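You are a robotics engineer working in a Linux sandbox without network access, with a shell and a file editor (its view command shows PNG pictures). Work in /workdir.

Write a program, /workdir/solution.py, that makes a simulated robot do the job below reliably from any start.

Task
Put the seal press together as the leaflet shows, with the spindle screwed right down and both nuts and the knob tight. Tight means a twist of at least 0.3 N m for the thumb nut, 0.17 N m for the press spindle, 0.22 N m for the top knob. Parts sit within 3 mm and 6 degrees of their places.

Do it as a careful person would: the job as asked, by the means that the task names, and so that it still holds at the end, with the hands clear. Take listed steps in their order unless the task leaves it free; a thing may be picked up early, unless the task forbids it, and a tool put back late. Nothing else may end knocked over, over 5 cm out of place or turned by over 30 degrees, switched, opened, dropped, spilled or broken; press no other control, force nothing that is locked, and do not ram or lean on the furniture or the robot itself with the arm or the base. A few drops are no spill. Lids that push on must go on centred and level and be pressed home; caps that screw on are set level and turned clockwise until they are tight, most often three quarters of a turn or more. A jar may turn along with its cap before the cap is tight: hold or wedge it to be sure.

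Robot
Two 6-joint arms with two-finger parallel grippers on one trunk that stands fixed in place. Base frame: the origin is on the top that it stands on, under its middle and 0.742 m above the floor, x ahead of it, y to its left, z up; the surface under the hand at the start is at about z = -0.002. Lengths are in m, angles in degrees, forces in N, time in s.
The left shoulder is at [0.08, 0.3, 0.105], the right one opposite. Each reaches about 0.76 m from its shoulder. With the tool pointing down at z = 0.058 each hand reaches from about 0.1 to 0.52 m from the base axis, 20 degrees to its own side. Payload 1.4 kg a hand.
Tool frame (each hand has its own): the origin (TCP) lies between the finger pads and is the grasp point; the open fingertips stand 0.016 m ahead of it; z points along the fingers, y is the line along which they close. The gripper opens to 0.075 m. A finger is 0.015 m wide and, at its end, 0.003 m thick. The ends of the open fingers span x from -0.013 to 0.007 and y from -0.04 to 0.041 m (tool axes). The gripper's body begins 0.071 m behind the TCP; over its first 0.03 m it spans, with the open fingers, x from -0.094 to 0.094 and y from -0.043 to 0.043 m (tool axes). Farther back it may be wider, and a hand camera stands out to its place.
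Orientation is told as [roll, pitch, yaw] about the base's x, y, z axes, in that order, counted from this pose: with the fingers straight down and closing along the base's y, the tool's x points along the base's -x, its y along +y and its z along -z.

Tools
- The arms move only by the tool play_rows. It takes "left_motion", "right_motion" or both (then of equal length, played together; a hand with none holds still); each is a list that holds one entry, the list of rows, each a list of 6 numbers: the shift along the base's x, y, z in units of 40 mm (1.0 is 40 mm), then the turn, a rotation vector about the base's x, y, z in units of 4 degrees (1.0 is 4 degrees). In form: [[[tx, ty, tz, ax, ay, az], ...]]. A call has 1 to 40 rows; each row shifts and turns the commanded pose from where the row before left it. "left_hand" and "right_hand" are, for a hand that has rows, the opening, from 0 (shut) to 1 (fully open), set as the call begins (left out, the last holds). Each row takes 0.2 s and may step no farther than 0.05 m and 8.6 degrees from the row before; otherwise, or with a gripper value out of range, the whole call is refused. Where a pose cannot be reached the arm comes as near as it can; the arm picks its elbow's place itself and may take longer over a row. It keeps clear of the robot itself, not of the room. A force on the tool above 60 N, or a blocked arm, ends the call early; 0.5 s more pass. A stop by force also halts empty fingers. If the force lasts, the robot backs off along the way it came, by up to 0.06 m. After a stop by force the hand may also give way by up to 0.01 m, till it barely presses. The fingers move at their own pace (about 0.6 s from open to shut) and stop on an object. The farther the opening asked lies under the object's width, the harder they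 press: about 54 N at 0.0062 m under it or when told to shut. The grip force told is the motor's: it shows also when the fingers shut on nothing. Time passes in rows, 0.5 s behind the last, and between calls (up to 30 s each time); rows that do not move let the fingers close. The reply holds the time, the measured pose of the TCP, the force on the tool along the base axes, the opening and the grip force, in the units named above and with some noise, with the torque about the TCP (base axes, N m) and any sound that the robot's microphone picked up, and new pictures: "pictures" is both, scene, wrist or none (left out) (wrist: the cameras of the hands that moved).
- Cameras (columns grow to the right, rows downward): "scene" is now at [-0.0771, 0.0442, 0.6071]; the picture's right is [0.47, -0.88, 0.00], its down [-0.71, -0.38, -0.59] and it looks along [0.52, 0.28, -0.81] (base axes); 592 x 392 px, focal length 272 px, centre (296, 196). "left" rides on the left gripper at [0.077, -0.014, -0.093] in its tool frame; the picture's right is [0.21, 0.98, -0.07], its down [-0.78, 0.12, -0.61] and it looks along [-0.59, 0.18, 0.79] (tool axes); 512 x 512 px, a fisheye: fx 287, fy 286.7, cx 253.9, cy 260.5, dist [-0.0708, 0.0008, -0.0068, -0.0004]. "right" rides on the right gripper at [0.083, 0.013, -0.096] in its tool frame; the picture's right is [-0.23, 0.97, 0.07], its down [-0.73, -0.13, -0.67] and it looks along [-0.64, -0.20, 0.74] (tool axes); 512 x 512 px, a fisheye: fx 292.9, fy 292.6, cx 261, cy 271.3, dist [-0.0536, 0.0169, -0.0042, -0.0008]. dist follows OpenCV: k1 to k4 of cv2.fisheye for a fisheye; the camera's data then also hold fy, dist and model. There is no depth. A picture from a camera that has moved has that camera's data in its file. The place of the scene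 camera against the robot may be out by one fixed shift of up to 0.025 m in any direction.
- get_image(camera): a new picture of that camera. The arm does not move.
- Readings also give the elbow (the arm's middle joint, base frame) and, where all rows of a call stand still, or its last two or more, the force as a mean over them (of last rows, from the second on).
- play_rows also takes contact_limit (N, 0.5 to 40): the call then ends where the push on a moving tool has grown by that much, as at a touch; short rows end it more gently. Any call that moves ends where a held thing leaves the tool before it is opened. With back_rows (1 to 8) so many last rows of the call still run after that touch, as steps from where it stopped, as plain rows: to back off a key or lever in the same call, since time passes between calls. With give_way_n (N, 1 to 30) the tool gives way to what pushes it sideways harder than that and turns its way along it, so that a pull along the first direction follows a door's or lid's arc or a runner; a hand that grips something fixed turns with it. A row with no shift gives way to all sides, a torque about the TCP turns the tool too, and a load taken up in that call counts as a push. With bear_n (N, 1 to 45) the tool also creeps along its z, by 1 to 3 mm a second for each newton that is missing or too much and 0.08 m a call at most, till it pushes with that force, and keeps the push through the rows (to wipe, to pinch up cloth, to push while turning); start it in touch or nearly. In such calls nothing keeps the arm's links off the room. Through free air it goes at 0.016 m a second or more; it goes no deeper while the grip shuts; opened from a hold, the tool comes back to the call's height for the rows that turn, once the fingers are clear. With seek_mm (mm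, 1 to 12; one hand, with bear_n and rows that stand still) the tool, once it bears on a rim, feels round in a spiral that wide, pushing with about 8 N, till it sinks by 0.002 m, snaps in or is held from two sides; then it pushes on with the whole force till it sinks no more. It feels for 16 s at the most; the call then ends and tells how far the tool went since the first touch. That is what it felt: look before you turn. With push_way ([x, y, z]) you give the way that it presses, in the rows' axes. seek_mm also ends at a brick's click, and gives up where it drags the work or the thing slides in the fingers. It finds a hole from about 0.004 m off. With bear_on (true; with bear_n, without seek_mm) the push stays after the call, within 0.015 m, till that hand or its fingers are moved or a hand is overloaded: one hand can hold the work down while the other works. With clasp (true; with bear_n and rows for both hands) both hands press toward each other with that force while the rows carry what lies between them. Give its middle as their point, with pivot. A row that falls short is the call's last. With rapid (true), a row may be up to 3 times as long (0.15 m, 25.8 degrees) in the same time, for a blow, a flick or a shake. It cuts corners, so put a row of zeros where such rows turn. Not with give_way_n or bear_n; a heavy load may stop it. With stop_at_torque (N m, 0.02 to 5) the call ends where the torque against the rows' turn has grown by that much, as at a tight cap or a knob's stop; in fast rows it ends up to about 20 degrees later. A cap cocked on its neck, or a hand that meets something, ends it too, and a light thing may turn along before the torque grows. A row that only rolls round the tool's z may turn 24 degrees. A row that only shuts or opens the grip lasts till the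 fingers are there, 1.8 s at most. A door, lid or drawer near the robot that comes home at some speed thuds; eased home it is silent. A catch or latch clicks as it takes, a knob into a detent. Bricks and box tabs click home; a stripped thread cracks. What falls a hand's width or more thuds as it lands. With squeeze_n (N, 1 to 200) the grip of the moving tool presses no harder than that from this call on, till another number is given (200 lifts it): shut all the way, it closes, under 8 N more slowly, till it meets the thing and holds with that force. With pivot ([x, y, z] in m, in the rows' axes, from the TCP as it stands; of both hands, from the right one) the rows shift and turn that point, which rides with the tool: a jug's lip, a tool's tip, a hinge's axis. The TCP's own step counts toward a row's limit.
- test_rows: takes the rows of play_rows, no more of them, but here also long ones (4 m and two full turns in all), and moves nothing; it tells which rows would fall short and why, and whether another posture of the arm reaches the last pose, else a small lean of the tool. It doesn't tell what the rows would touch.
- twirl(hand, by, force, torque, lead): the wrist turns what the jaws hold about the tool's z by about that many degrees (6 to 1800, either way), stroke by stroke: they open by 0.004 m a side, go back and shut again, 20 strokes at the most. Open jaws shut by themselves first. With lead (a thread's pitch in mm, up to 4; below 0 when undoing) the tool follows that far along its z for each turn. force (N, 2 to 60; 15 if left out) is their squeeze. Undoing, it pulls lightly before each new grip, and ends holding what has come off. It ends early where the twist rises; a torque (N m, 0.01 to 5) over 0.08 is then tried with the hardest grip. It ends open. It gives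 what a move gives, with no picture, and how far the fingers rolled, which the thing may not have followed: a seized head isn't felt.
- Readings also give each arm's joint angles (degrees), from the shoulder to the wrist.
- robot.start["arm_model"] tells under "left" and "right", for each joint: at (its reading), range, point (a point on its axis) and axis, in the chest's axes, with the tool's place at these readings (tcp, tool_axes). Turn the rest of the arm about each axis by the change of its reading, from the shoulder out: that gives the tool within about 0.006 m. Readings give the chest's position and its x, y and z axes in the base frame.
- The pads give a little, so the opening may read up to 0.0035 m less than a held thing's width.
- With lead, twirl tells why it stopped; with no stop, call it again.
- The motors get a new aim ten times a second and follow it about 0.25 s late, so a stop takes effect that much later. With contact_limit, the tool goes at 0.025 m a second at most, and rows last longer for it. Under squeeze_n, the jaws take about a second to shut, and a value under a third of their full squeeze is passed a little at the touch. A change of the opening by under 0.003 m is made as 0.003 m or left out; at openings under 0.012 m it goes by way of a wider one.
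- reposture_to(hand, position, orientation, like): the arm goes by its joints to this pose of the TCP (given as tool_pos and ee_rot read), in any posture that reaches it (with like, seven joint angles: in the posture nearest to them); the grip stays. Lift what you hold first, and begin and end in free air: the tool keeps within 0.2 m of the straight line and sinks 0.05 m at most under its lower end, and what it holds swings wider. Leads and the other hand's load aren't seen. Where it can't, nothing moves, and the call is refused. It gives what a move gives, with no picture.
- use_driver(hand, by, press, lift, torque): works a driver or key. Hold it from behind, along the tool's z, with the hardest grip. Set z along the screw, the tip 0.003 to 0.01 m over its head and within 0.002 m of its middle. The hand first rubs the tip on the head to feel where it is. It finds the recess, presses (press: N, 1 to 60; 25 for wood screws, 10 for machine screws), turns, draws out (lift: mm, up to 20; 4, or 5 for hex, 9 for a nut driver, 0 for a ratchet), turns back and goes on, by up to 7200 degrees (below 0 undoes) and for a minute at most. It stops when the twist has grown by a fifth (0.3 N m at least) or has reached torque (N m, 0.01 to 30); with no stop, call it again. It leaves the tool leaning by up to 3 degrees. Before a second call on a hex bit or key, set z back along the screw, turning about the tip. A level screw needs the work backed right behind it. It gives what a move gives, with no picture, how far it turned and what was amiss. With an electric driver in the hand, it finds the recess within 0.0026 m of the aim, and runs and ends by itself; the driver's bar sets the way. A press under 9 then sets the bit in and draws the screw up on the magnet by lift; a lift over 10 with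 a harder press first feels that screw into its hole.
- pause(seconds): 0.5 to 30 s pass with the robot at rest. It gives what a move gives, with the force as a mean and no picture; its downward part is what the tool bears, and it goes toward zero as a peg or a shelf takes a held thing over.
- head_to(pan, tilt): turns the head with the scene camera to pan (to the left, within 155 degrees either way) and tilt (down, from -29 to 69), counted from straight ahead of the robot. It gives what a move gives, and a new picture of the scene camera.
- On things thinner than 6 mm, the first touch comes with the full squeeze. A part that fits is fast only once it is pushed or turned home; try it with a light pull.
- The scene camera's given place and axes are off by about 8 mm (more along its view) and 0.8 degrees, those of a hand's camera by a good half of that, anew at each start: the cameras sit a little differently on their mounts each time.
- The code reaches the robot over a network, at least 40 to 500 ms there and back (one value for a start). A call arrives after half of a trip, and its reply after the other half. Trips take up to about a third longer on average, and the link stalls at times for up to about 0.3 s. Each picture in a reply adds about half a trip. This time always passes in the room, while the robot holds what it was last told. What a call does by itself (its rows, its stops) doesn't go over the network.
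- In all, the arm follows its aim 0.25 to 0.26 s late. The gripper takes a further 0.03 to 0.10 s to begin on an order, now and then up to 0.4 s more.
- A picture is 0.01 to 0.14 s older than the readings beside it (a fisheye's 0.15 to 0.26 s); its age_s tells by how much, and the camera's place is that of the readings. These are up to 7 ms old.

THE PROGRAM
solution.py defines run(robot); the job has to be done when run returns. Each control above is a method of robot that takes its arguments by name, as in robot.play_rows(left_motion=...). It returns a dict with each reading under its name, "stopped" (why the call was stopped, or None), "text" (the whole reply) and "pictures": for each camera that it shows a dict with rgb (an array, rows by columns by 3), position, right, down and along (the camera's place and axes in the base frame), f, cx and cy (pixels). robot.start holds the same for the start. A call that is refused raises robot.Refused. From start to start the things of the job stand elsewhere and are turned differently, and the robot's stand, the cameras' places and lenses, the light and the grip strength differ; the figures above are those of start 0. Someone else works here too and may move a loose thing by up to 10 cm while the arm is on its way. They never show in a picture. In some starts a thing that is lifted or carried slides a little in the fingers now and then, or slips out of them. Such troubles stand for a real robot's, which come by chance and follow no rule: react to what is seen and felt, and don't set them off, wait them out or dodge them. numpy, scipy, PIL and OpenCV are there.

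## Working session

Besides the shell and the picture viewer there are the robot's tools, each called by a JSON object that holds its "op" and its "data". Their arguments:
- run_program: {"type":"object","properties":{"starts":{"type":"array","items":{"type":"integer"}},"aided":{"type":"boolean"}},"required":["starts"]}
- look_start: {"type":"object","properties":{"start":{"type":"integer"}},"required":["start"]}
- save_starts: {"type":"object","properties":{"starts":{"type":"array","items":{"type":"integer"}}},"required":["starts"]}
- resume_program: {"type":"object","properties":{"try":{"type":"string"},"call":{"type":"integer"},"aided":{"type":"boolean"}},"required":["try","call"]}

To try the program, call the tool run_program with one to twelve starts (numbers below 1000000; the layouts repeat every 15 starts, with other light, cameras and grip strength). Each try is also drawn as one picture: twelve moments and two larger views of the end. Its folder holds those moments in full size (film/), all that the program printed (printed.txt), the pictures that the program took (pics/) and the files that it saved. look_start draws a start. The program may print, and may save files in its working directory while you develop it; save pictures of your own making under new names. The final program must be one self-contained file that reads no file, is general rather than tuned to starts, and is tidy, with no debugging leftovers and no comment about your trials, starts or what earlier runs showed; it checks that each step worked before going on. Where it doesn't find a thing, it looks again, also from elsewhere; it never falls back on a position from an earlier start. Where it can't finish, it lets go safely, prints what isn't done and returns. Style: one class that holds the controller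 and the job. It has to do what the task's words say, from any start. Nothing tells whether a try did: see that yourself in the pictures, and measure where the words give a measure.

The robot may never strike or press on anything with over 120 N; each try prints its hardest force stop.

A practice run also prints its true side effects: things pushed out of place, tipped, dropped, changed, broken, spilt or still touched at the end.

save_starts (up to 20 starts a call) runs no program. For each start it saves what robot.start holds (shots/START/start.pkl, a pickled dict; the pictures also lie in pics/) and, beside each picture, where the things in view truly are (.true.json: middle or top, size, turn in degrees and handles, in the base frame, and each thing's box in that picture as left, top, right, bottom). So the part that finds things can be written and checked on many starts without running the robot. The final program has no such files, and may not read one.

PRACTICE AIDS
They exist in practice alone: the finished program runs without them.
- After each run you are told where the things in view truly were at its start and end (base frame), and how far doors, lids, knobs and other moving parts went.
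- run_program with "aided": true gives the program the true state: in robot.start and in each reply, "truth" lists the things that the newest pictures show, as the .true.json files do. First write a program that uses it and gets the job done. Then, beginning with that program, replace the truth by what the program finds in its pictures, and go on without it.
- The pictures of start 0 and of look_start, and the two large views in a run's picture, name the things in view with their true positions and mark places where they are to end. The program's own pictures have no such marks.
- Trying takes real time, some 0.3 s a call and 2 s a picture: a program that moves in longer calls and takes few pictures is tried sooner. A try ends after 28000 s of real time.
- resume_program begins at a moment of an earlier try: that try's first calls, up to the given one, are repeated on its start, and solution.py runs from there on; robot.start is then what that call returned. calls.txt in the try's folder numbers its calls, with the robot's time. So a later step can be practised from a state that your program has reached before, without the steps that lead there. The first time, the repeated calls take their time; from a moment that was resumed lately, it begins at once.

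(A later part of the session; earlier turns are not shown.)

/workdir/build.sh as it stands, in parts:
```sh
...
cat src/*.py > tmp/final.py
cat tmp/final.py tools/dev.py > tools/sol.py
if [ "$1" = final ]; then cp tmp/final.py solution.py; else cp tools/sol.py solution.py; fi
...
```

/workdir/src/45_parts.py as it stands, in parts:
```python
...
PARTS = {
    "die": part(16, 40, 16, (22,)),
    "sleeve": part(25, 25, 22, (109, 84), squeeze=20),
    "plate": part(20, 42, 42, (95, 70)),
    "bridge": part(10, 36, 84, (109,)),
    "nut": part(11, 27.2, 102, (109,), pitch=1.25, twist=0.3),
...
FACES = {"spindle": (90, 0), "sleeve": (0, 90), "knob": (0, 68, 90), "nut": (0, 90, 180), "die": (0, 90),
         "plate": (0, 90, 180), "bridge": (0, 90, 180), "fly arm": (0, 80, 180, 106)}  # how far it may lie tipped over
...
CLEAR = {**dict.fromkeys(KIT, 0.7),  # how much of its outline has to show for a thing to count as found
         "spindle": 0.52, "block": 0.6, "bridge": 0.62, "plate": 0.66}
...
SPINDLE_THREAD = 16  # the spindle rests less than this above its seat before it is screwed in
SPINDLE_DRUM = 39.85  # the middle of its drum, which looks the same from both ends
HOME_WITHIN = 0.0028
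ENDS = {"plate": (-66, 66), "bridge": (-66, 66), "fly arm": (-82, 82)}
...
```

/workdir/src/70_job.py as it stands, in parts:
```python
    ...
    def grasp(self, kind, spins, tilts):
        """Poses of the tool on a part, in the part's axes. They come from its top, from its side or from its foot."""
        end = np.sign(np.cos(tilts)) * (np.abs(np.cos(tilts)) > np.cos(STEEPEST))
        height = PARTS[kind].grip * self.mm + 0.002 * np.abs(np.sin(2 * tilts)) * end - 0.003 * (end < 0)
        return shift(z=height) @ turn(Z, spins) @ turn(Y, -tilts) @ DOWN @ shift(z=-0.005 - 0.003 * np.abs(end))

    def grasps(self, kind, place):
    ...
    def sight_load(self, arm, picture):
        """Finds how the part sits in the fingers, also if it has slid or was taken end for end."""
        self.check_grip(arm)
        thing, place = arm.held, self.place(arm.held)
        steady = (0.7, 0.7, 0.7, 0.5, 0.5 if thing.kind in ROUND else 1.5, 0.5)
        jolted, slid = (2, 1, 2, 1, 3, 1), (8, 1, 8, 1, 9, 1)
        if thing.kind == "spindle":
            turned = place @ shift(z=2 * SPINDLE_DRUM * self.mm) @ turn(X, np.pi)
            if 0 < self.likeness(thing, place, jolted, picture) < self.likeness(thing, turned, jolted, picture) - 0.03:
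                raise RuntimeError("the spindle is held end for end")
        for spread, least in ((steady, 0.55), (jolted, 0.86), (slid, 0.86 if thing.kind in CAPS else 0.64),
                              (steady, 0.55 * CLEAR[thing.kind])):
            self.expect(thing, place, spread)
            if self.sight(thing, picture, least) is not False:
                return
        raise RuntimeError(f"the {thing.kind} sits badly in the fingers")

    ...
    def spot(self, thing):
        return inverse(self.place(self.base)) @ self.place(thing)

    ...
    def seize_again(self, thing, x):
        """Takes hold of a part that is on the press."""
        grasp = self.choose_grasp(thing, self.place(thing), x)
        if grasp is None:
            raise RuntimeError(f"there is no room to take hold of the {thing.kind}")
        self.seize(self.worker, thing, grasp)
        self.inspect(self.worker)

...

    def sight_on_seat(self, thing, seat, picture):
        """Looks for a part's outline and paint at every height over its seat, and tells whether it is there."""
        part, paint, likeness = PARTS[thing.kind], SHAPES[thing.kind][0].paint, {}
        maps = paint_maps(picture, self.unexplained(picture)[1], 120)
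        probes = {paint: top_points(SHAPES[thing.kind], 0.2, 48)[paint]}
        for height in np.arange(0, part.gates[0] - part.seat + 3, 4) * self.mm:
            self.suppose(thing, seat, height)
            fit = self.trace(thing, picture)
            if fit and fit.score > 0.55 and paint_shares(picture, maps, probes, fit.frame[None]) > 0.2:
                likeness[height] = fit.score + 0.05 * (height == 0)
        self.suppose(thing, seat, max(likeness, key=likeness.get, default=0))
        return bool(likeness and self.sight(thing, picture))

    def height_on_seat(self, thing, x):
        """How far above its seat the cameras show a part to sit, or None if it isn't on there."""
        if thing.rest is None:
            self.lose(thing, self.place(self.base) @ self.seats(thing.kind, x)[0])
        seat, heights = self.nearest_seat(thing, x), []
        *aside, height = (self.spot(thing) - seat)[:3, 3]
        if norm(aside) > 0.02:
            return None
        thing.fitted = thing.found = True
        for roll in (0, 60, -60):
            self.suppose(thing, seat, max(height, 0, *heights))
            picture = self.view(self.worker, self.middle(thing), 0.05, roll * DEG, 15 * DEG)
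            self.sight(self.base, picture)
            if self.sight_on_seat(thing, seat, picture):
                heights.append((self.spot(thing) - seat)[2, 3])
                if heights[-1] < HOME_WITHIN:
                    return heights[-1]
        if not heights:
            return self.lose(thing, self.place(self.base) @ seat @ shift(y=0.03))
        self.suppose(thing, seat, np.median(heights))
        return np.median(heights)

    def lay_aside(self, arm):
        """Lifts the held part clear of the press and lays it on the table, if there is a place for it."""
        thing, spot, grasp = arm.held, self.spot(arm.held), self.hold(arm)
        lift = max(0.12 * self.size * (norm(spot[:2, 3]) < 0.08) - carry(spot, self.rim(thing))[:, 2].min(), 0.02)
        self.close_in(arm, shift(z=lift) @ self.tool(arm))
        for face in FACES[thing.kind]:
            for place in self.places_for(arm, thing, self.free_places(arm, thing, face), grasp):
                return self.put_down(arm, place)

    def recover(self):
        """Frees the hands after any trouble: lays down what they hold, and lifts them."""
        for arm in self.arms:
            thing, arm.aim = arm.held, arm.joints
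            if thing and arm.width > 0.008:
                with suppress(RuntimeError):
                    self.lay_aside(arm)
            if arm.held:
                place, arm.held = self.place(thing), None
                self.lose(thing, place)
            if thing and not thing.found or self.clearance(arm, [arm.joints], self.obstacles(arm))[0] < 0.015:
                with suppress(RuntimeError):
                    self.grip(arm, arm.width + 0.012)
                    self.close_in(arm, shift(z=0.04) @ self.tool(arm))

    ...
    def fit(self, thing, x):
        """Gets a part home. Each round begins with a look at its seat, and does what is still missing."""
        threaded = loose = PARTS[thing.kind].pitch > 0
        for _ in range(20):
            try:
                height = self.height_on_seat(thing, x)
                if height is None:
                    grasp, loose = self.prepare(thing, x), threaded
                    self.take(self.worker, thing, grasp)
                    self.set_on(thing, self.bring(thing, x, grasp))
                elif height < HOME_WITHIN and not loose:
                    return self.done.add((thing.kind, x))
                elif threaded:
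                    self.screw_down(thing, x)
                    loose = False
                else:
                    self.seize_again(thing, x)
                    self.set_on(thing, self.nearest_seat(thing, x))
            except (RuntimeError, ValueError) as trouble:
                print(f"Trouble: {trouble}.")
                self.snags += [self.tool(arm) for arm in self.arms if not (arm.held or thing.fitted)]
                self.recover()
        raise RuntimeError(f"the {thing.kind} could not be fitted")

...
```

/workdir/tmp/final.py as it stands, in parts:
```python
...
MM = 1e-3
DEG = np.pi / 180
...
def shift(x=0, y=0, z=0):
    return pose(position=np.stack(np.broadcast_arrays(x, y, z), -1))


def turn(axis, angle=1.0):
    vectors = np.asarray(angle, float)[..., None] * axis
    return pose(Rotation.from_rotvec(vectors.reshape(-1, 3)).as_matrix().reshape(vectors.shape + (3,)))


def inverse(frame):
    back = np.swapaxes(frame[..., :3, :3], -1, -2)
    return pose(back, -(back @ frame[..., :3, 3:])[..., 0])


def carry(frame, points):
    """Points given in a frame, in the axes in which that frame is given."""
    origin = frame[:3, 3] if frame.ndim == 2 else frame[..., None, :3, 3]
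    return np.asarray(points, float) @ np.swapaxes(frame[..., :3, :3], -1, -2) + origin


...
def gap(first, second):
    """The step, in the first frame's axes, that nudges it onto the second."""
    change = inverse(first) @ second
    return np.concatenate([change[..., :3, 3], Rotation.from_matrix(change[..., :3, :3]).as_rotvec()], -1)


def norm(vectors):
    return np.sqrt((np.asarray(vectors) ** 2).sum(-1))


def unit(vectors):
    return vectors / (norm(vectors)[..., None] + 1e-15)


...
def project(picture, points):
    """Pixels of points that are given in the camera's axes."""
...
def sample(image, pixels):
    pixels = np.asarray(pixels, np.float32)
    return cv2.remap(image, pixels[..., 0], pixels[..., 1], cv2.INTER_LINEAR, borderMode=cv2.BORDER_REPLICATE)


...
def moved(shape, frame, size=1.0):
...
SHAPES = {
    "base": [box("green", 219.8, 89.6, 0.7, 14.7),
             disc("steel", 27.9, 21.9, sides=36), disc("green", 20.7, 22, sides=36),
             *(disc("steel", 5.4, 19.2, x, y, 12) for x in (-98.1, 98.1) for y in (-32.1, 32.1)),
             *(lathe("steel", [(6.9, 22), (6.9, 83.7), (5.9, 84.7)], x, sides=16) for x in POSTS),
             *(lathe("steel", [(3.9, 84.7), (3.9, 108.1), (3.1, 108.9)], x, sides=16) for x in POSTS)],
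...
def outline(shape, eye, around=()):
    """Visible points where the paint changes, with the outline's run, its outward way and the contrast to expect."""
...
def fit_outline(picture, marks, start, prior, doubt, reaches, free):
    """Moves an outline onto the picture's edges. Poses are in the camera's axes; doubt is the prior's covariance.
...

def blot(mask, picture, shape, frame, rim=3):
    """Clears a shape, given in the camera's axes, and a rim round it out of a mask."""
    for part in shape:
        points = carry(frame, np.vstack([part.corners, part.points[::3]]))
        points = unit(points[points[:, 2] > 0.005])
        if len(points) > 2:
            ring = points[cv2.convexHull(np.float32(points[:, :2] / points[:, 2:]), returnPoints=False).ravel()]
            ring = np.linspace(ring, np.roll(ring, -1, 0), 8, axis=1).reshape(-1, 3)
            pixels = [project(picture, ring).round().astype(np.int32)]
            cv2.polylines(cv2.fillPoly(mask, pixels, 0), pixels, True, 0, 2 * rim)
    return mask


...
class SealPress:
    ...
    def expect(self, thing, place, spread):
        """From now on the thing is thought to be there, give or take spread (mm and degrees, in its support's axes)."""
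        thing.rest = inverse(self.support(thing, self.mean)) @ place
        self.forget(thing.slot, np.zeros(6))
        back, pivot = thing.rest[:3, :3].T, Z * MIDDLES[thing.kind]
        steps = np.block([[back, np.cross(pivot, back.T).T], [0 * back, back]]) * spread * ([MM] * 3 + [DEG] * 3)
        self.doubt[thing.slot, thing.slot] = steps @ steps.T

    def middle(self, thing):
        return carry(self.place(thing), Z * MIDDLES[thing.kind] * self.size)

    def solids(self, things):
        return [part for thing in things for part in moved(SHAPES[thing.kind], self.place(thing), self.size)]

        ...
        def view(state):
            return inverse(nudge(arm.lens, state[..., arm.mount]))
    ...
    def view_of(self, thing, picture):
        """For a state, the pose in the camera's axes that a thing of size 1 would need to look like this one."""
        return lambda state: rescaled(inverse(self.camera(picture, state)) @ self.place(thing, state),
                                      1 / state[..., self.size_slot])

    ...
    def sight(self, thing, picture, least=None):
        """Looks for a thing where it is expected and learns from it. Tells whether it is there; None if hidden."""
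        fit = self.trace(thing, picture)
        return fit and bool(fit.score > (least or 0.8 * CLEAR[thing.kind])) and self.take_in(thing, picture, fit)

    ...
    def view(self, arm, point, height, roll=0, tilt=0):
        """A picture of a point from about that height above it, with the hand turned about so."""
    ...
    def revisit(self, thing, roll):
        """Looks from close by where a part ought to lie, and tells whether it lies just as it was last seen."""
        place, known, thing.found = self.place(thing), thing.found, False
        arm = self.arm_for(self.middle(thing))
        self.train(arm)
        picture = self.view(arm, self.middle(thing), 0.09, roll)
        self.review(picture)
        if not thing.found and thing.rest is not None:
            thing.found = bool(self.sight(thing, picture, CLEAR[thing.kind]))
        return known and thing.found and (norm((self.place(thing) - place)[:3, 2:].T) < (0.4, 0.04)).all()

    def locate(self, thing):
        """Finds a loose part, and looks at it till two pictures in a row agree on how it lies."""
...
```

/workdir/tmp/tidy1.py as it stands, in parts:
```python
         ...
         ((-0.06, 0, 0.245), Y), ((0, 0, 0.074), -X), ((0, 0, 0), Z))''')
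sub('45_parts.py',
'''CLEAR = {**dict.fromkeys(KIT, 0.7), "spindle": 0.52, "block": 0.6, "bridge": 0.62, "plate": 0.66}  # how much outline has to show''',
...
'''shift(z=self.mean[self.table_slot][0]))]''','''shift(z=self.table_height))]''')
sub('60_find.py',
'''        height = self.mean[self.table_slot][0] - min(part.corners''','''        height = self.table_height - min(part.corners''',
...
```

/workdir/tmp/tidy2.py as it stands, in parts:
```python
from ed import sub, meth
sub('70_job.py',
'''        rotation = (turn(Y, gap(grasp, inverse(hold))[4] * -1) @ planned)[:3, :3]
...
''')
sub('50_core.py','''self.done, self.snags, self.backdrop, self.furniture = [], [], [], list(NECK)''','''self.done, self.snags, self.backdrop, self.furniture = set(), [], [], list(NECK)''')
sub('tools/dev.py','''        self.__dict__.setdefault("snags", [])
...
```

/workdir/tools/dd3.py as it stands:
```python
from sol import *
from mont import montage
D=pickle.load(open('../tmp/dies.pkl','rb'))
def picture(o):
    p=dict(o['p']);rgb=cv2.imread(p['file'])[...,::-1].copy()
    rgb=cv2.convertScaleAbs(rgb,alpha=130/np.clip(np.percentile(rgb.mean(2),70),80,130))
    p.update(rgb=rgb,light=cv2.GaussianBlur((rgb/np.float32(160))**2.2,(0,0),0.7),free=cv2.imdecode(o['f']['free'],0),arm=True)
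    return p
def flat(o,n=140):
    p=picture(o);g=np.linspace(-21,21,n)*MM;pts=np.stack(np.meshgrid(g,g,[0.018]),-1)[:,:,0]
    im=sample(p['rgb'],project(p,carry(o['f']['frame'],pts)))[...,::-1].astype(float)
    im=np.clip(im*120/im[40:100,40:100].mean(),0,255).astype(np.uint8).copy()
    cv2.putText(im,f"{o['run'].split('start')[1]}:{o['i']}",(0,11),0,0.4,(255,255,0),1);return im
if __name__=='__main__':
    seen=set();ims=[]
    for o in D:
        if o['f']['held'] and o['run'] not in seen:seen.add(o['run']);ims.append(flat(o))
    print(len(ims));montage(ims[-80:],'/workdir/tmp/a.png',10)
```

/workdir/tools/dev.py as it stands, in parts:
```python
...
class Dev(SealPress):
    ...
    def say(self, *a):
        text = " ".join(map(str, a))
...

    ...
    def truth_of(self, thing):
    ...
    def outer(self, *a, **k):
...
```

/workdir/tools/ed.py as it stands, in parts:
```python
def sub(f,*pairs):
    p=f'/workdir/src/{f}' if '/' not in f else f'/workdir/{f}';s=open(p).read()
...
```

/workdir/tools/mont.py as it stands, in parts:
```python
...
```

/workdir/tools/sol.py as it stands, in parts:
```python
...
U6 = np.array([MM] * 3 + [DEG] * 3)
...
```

```bash
cd /workdir/tools && export OMP_NUM_THREADS=1 OPENBLAS_NUM_THREADS=1; for r in ../runs/0{3,4}*; do [ -f $r/dev.txt ] && awk '/MARK die/{f=1} /MARK sleeve/{if(f)print l; exit} /> push_home/{a=substr($1,2)} /< push_home/{match($0,/part \[[^]]*\]/);s=substr($0,RSTART,RLENGTH);n=split(s,q," ");l=q[n]" "substr($1,2)-a}' $r/dev.txt; done | tr -d ']' | sort -n | tr '\n' ';'; cat > dd6.py <<'E'
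from dd3 import *
S=SHAPES['die'];res={}
for o in D:
    f=o['f']
    if not f['fitted'] or any(k=='plate' and abs(T[0,3])+abs(T[1,3])<0.05 for k,T in f['around']) or norm(f['frame'][:3,3])>0.24:continue
    p=picture(o);B=[T for k,T in f['around'] if k=='base'][0]
    prior=f['prior']@B@shift(z=0.016);rel=inverse(B@shift(z=0.016))
    around=[part for k,T in f['around'] for part in moved(SHAPES[k],rel@T)]
    d=np.diag(np.square([1*MM,1*MM,2*MM,6*DEG,6*DEG,DEG]));fr=f['frame']@B@shift(z=0.016)
    for it in range(2):
        fit=fit_outline(p,outline(S,inverse(fr)[:3,3],around),fr,prior,d,(3,2,2),p['free']);fr=fit.frame
    g=gap(prior,fr)/U6;sd=np.sqrt(np.diag(np.linalg.inv(fit.knowledge+np.linalg.inv(d))))/U6
    res.setdefault(o['run'],[]).append(np.r_[o['i'],-(unit(fr[:3,3])@fr[:3,2]),fit.length.sum(),g[:5],sd[3:5]])
print();print(np.array(res['036_start1105']).round(1))
A=np.vstack([v for k,v in res.items() if not k in('036_start1105','040_start1105')]);A=A[A[:,2]>80]
print(np.percentile(A[:,3:],[0,1,10,50,90,99,100],axis=0).round(1));print(np.percentile(norm(A[:,6:8]),[50,90,99,100]))
F=np.array([v[0] for k,v in res.items() if not k in('036_start1105','040_start1105')]);print(np.sort(norm(F[:,6:8])).round(1))
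E
python3 dd6.py
```

```text
;15.2 6;15.7 4;15.9 4;16. 4;16.1 4;16.1 4;16.1 5;16.2 5;16.2 6;16.3 4;16.3 4;16.4 2;16.4 3;16.4 4;16.4 4;16.4 4;16.4 4;16.4 5;16.5 4;16.5 4;16.5 4;16.5 4;16.6 4;16.6 4;16.6 4;16.6 4;16.6 4;16.6 5;16.7 3;16.7 4;16.7 4;16.7 4;16.7 4;16.7 5;16.7 5;16.7 5;16.8 2;16.8 2;16.8 3;16.8 3;16.8 3;16.8 4;16.8 4;16.8 4;16.9 3;16.9 4;17. 3;17. 4;17. 4;17. 4;17. 4;17.1 2;17.1 3;17.1 3;17.1 4;17.1 4;17.1 4;17.2 3;17.2 3;17.2 4;17.4 4;17.6 3;17.6 3;17.6 3;17.6 3;17.6 3;17.6 4;17.7 3;17.7 7;18.2 7;18.9 19;
[[115.    0.9 102.4   0.7  -0.4   3.1   3.4   2.8   3.4   3.5]
 [139.    0.8  95.7   0.4   0.    1.4   4.7   2.5   3.5   3.4]
 [213.    0.8 110.2  -0.3  -0.2   1.7   5.6   2.    3.8   2.2]
 [215.    0.8 114.8  -0.4  -0.2   1.7   6.    2.5   3.6   2. ]
 [217.    0.8 115.2  -0.2  -0.2   1.5   5.5   2.4   3.4   2. ]
 [225.    0.8 131.4  -0.4  -0.1   1.8   6.3   3.    2.9   1.5]
 [227.    0.8 130.   -0.4  -0.1   1.9   6.    3.    3.2   1.6]]
[[-1.3 -1.6 -2.8 -4.6 -2.8  0.7  0.8]
 [-0.7 -1.  -1.2 -2.9 -1.9  1.9  1.4]
 [-0.3 -0.5 -0.5 -1.  -1.1  2.6  2.1]
 [ 0.1 -0.   0.3  0.6  0.2  3.4  2.6]
 [ 0.5  0.3  1.1  2.   1.8  4.   3.2]
 [ 0.8  0.7  1.9  3.1  3.4  4.3  4.1]
 [ 1.3  1.   2.9  3.4  4.4  4.4  4.5]]
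[1.44 2.72 3.87 5.39]
[0.3 0.3 0.3 0.4 0.5 0.5 0.7 0.7 0.7 0.8 0.8 0.9 0.9 0.9 0.9 1.  1.1 1.2 1.2 1.2 1.3 1.3 1.4 1.4 1.4 1.4 1.5 1.5 1.5 1.5 1.6 1.6 1.6 1.8 1.8 1.8 1.8 1.8 1.9 1.9 1.9 2.  2.  2.1 2.1 2.1 2.1 2.1 2.2
 2.2 2.2 2.2 2.2 2.3 2.3 2.3 2.3 2.4 2.4 2.4 2.4 2.5 2.5 2.6 2.7 2.7 2.7 2.7 2.7 2.8 2.8 2.8 2.9 2.9 2.9 2.9 2.9 2.9 3.1 3.1 3.1 3.2 3.3 3.4 3.5 3.5 3.6 3.6 3.6 3.7 3.7 3.7 3.8 4.2 4.3 4.4 4.6 5.4]
```

```bash
cd /workdir/tools && python3 - <<'E'
from ed import *
sub('45_parts.py','SPINDLE_DRUM = 39.85  # the middle of its drum, which looks the same from both ends\n',
 'WAISTS = {"die": 9, "spindle": 39.85}  # turned end for end about this height, they have much the same outline\n')
sub('30_fit.py','''def blot(mask''','''def engraving(picture, frame):
    """How much darker than its sides the picture is along the fine ring that is cut into the top of the die."""
    rings = np.multiply.outer((10.7, 12, 13.3), turn(Z, np.arange(90) * 4 * DEG)[:, :3, 0]) + 18 * Z
    light = sample(picture["light"], project(picture, carry(frame, rings * MM)))
    return np.log(light.mean(2) + 0.01).mean(1) @ (0.5, -1, 0.5)


def blot(mask''')
sub('50_core.py','''    def solids(self, things):''','''    def end_for_end(self, thing):
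        return self.place(thing) @ shift(z=2 * WAISTS[thing.kind] * self.mm) @ turn(X, np.pi)

    def solids(self, things):''')
sub('60_find.py','''            thing.found = bool(self.sight(thing, picture, CLEAR[thing.kind]))
        return known''','''            thing.found = bool(self.sight(thing, picture, CLEAR[thing.kind]))
        if thing.kind == "die" and thing.found and place[:, 2] @ self.place(thing)[:, 2] < -0.5:
            self.expect(thing, self.end_for_end(thing), (2, 2, 1, 1, 1, 1))  # its outline doesn't tell top from foot
        return known''')
sub('70_job.py','''            turned = place @ shift(z=2 * SPINDLE_DRUM * self.mm) @ turn(X, np.pi)
''','''            turned = self.end_for_end(thing)
''','''        height = PARTS[kind].grip * self.mm + 0.002 * np.abs(np.sin(2 * tilts)) * end - 0.003 * (end < 0)
''','''        height = PARTS[kind].grip * self.mm + 0.002 * np.abs(np.sin(2 * tilts)) * end
        height -= (0.012 if kind == "die" else 0.003) * (end < 0)
''','''    def lay_aside(self, arm):''','''    def check_die(self, die):
        """Takes hold of the die again unless it lies flat in its ring, with its engraving upward."""
        contrasts = []
        self.expect(die, self.place(die), (1, 1, 2, 6, 6, 1))
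        for roll in (0, 60, -60):
            picture = self.view_seat(die, roll * DEG)
            self.sight(die, picture)
            contrasts.append(engraving(picture, self.view_of(die, picture)(self.mean)))
        plain, askew = np.mean(contrasts) < 0.012, norm(self.spot(die)[:2, 2]) > (3.5 + len(die.trail) / 2) * DEG
        if plain or askew:
            self.seize_again(die, 0)
            self.expect(die, self.end_for_end(die) if plain else self.place(die), np.zeros(6))
            raise RuntimeError("the die lies " + ("upside down" if plain else "askew"))

    def lay_aside(self, arm):''','''    def sight_on_seat(self''','''    def view_seat(self, thing, roll):
        picture = self.view(self.worker, self.middle(thing), 0.05, roll, 15 * DEG)
        self.sight(self.base, picture)
        return picture

    def sight_on_seat(self''','''            picture = self.view(self.worker, self.middle(thing), 0.05, roll * DEG, 15 * DEG)
            self.sight(self.base, picture)
            if self.sight_on_seat(thing, seat, picture):
''','''            if self.sight_on_seat(thing, seat, self.view_seat(thing, roll * DEG)):
''','''        for face in FACES[thing.kind]:
            for place in self.places_for''','''        for face in (*FACES[thing.kind], 180):
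            for place in self.places_for''','''                    return self.done.add((thing.kind, x))
''','''                    if thing.kind == "die":
                        self.check_die(thing)
                    return self.done.add((thing.kind, x))
''')
sub('tools/dev.py','''    def recover(self):''','''    def check_die(self, die):
        global engraving
        inner = engraving

        def engraving(*a):
            v = inner(*a)
            self.say("DIE ring", round(100 * v, 1), "tilt", (self.spot(die)[:2, 2] / DEG).round(1), round(norm(self.spot(die)[:2, 2]) / DEG, 1), "z", round(self.spot(die)[2, 3] / self.mm, 1), self.truth_of(die).split("yaw")[-1])
            return v
        try:
            super().check_die(die)
        finally:
            engraving = inner

    def recover(self):''')
E
echo 'OPT["steps"]=1' >> opt.py; cd .. && ./build.sh && awk 'length>120' tmp/final.py
```

```text
(no output)
```

{"op": "resume_program", "data": {"try": "048_start149", "call": 33, "aided": true}}

```text
start 149: the program ran to its end; ended at 571 s after 391 calls; force stops 0; side effects: none; picture: runs/049_start149/film.png
truly, at the start (base frame, m): counter die middle [0.171, 0.14, 0.003], turned -99.0 degrees; spring sleeve middle [0.386, -0.004, 0.011], turned 90.0 degrees; spring sleeve middle [0.069, -0.088, 0.011], turned -91.0 degrees; die plate middle [0.555, 0.245, 0.011], turned -116.0 degrees; press bridge middle [0.404, 0.475, 0.005], turned 44.0 degrees; fly arm middle [0.221, -0.136, 0.007], turned -145.0 degrees; thumb nut middle [0.475, 0.094, 0.002], turned -92.0 degrees; thumb nut middle [0.07, 0.127, 0.002], turned -120.0 degrees; press spindle middle [0.282, 0.035, 0.01], turned -58.0 degrees; top knob middle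 [0.412, 0.295, 0.008], turned -52.0 degrees; leaflet middle [0.543, -0.081, 0.134], turned -139.0 degrees; spindle block middle [0.185, 0.001, 0.011], turned -92.0 degrees
truly, at the end (base frame, m): counter die middle [0.312, 0.151, 0.019], turned 20.0 degrees; spring sleeve middle [0.386, -0.004, 0.011], turned 90.0 degrees; spring sleeve middle [0.069, -0.088, 0.011], turned -91.0 degrees; die plate middle [0.555, 0.245, 0.011], turned -116.0 degrees; press bridge middle [0.404, 0.475, 0.005], turned 44.0 degrees; fly arm middle [0.221, -0.136, 0.007], turned -145.0 degrees; thumb nut middle [0.475, 0.094, 0.002], turned -92.0 degrees; thumb nut middle [0.07, 0.127, 0.002], turned -120.0 degrees; press spindle middle [0.282, 0.035, 0.01], turned -58.0 degrees; top knob middle [0.412, 0.295, 0.008], turned -52.0 degrees; spindle block middle [0.185, 0.001, 0.011], turned -92.0 degrees; leaflet middle [0.543, -0.081, 0.134], turned -139.0 degrees
Trouble: the die lies upside down.
Trouble: the left arm stopped in row 5 (left hand): the held thing left the tool; the commanded pose is now the measured one.
Trouble: the die lies upside down.
ck (most recent call last):
  File "solution.py", line 2187, in run
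    job.work()
    ~~~~~~~~^^
  File "solution.py", line 1957, in work
    self.step(*self.open_steps()[0])
    ~~~~~~~~~^^^^^^^^^^^^^^^^^^^^^^^
  File "solution.py", line 2098, in step
    raise KeyboardInterrupt
KeyboardInterrupt
```

```bash
cd /workdir && cat tools/opt.py && grep -E "DIE ring|TROUBLE|staging|FOUND die|MARK" runs/049_start149/dev.txt | cut -c1-220 | head -80; cat runs/049_start149/printed.txt | tail -20
```

```text
OPT.update(trace="locate make_ready take seize put_down shove turn_over staging drag bring set_on seize_again uncover hover pass_gate push_home start_thread is_fast screw_down tighten height_on_seat let_go")
OPT["steps"]=1
[0 74s] === MARK die cpu 1 wall 0
[8 92s]   FOUND die True face 0 sc 0.91 col 0.68 len 171 chi 6 [230. 200. 10.]
[10 98s]   FOUND die True face 0 sc 0.83 col 0.74 len 185 chi 0 [229. 199. 12.]
[48 145s] DIE ring 0.0 tilt [-0.9 -0.5] 1.0 z 17.2 -138.0 tilt 180
[50 148s] DIE ring 0.1 tilt [1.1 -0.7] 1.3 z 16.6 -138.0 tilt 180
[52 154s] DIE ring -0.2 tilt [1.6 -0.4] 1.7 z 16.5 -138.0 tilt 180
[89 193s] !!! TROUBLE the die lies upside down @ fit>check_die>check_die
[107 216s] === MARK recovered cpu 13 wall 141
[109 218s]   FOUND die True face 0 sc 0.87 col 0.82 len 190 chi 0 [413. 376. 12.] err [-0.9 1.3 1.9] true [0.414 0.375 0.003] yaw -103.0 tilt 180
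[109 218s]  > staging die 0
[109 218s]  < staging (left,[-4.5 1.9 -4.2],[262.8 467.8 16.1]) w 74.8 F [2.0 0.0 1.2] M [0.0 -0.05 -0.02] tcp [414. 375.8 92.4] [0.414 0.375 0.003] yaw -103.0 tilt 180
[122 242s] !!! TROUBLE the left arm stopped in row 5 (left hand): the held thing left the tool; the commanded pose is now the measured one @ fit>prepare>make_ready>put_down>travel>glide
[128 247s] === MARK recovered cpu 20 wall 174
[130 250s]   FOUND die True face 0 sc 0.92 col 0.85 len 173 chi 0 [417. 375. 12.]
[132 259s]   FOUND die True face 0 sc 0.76 col 0.69 len 181 chi 0 [417. 375. 12.]
[171 307s] DIE ring 0.4 tilt [-0.3 0.] 0.3 z 16.7 -135.0 tilt 180
[173 311s] DIE ring 0.0 tilt [-1. 0.7] 1.2 z 16.6 -135.0 tilt 180
[175 316s] DIE ring 0.2 tilt [0.5 0.5] 0.7 z 16.8 -135.0 tilt 180
[212 355s] !!! TROUBLE the die lies upside down @ fit>check_die>check_die
[233 379s] === MARK recovered cpu 33 wall 298
[235 382s]   FOUND die True face 0 sc 0.92 col 0.82 len 192 chi 0 [415. 376. 12.] err [-0.7 1.9 1.8] true [0.416 0.374 0.003] yaw -79.0 tilt 180
[235 382s]  > staging die 0
[235 382s]  < staging (left,[-4.8 0.8 -4.3],[279.9 465.7 16.]) w 75.1 F [5.6 1.1 2.0] M [0.05 0.0 0.08] tcp [412.2 376.6 88.7] [0.416 0.374 0.003] yaw -79.0 tilt 180
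[258 421s]   FOUND die True face 90 sc 0.84 col 0.73 len 160 chi 0 [280. 467. 16.] err [-0.3 0.6 1.9] true [0.284 0.46 0.014] yaw 31.0 tilt 91
[387 562s] DIE ring 9.7 tilt [1.4 0.5] 1.5 z 17.0 20.0 tilt 0
[389 566s] DIE ring 12.2 tilt [1.6 -0.] 1.6 z 16.9 20.0 tilt 0
[391 571s] DIE ring 3.7 tilt [0.9 0.3] 1.0 z 17.0 20.0 tilt 0
[391 571s] === MARK sleeve cpu 45 wall 468
[391 571s] === MARK end cpu 45 wall 468
Trouble: the die lies upside down.
Trouble: the left arm stopped in row 5 (left hand): the held thing left the tool; the commanded pose is now the measured one.
Trouble: the die lies upside down.
ck (most recent call last):
  File "solution.py", line 2187, in run
    job.work()
    ~~~~~~~~^^
  File "solution.py", line 1957, in work
    self.step(*self.open_steps()[0])
    ~~~~~~~~~^^^^^^^^^^^^^^^^^^^^^^^
  File "solution.py", line 2098, in step
    raise KeyboardInterrupt
KeyboardInterrupt
```

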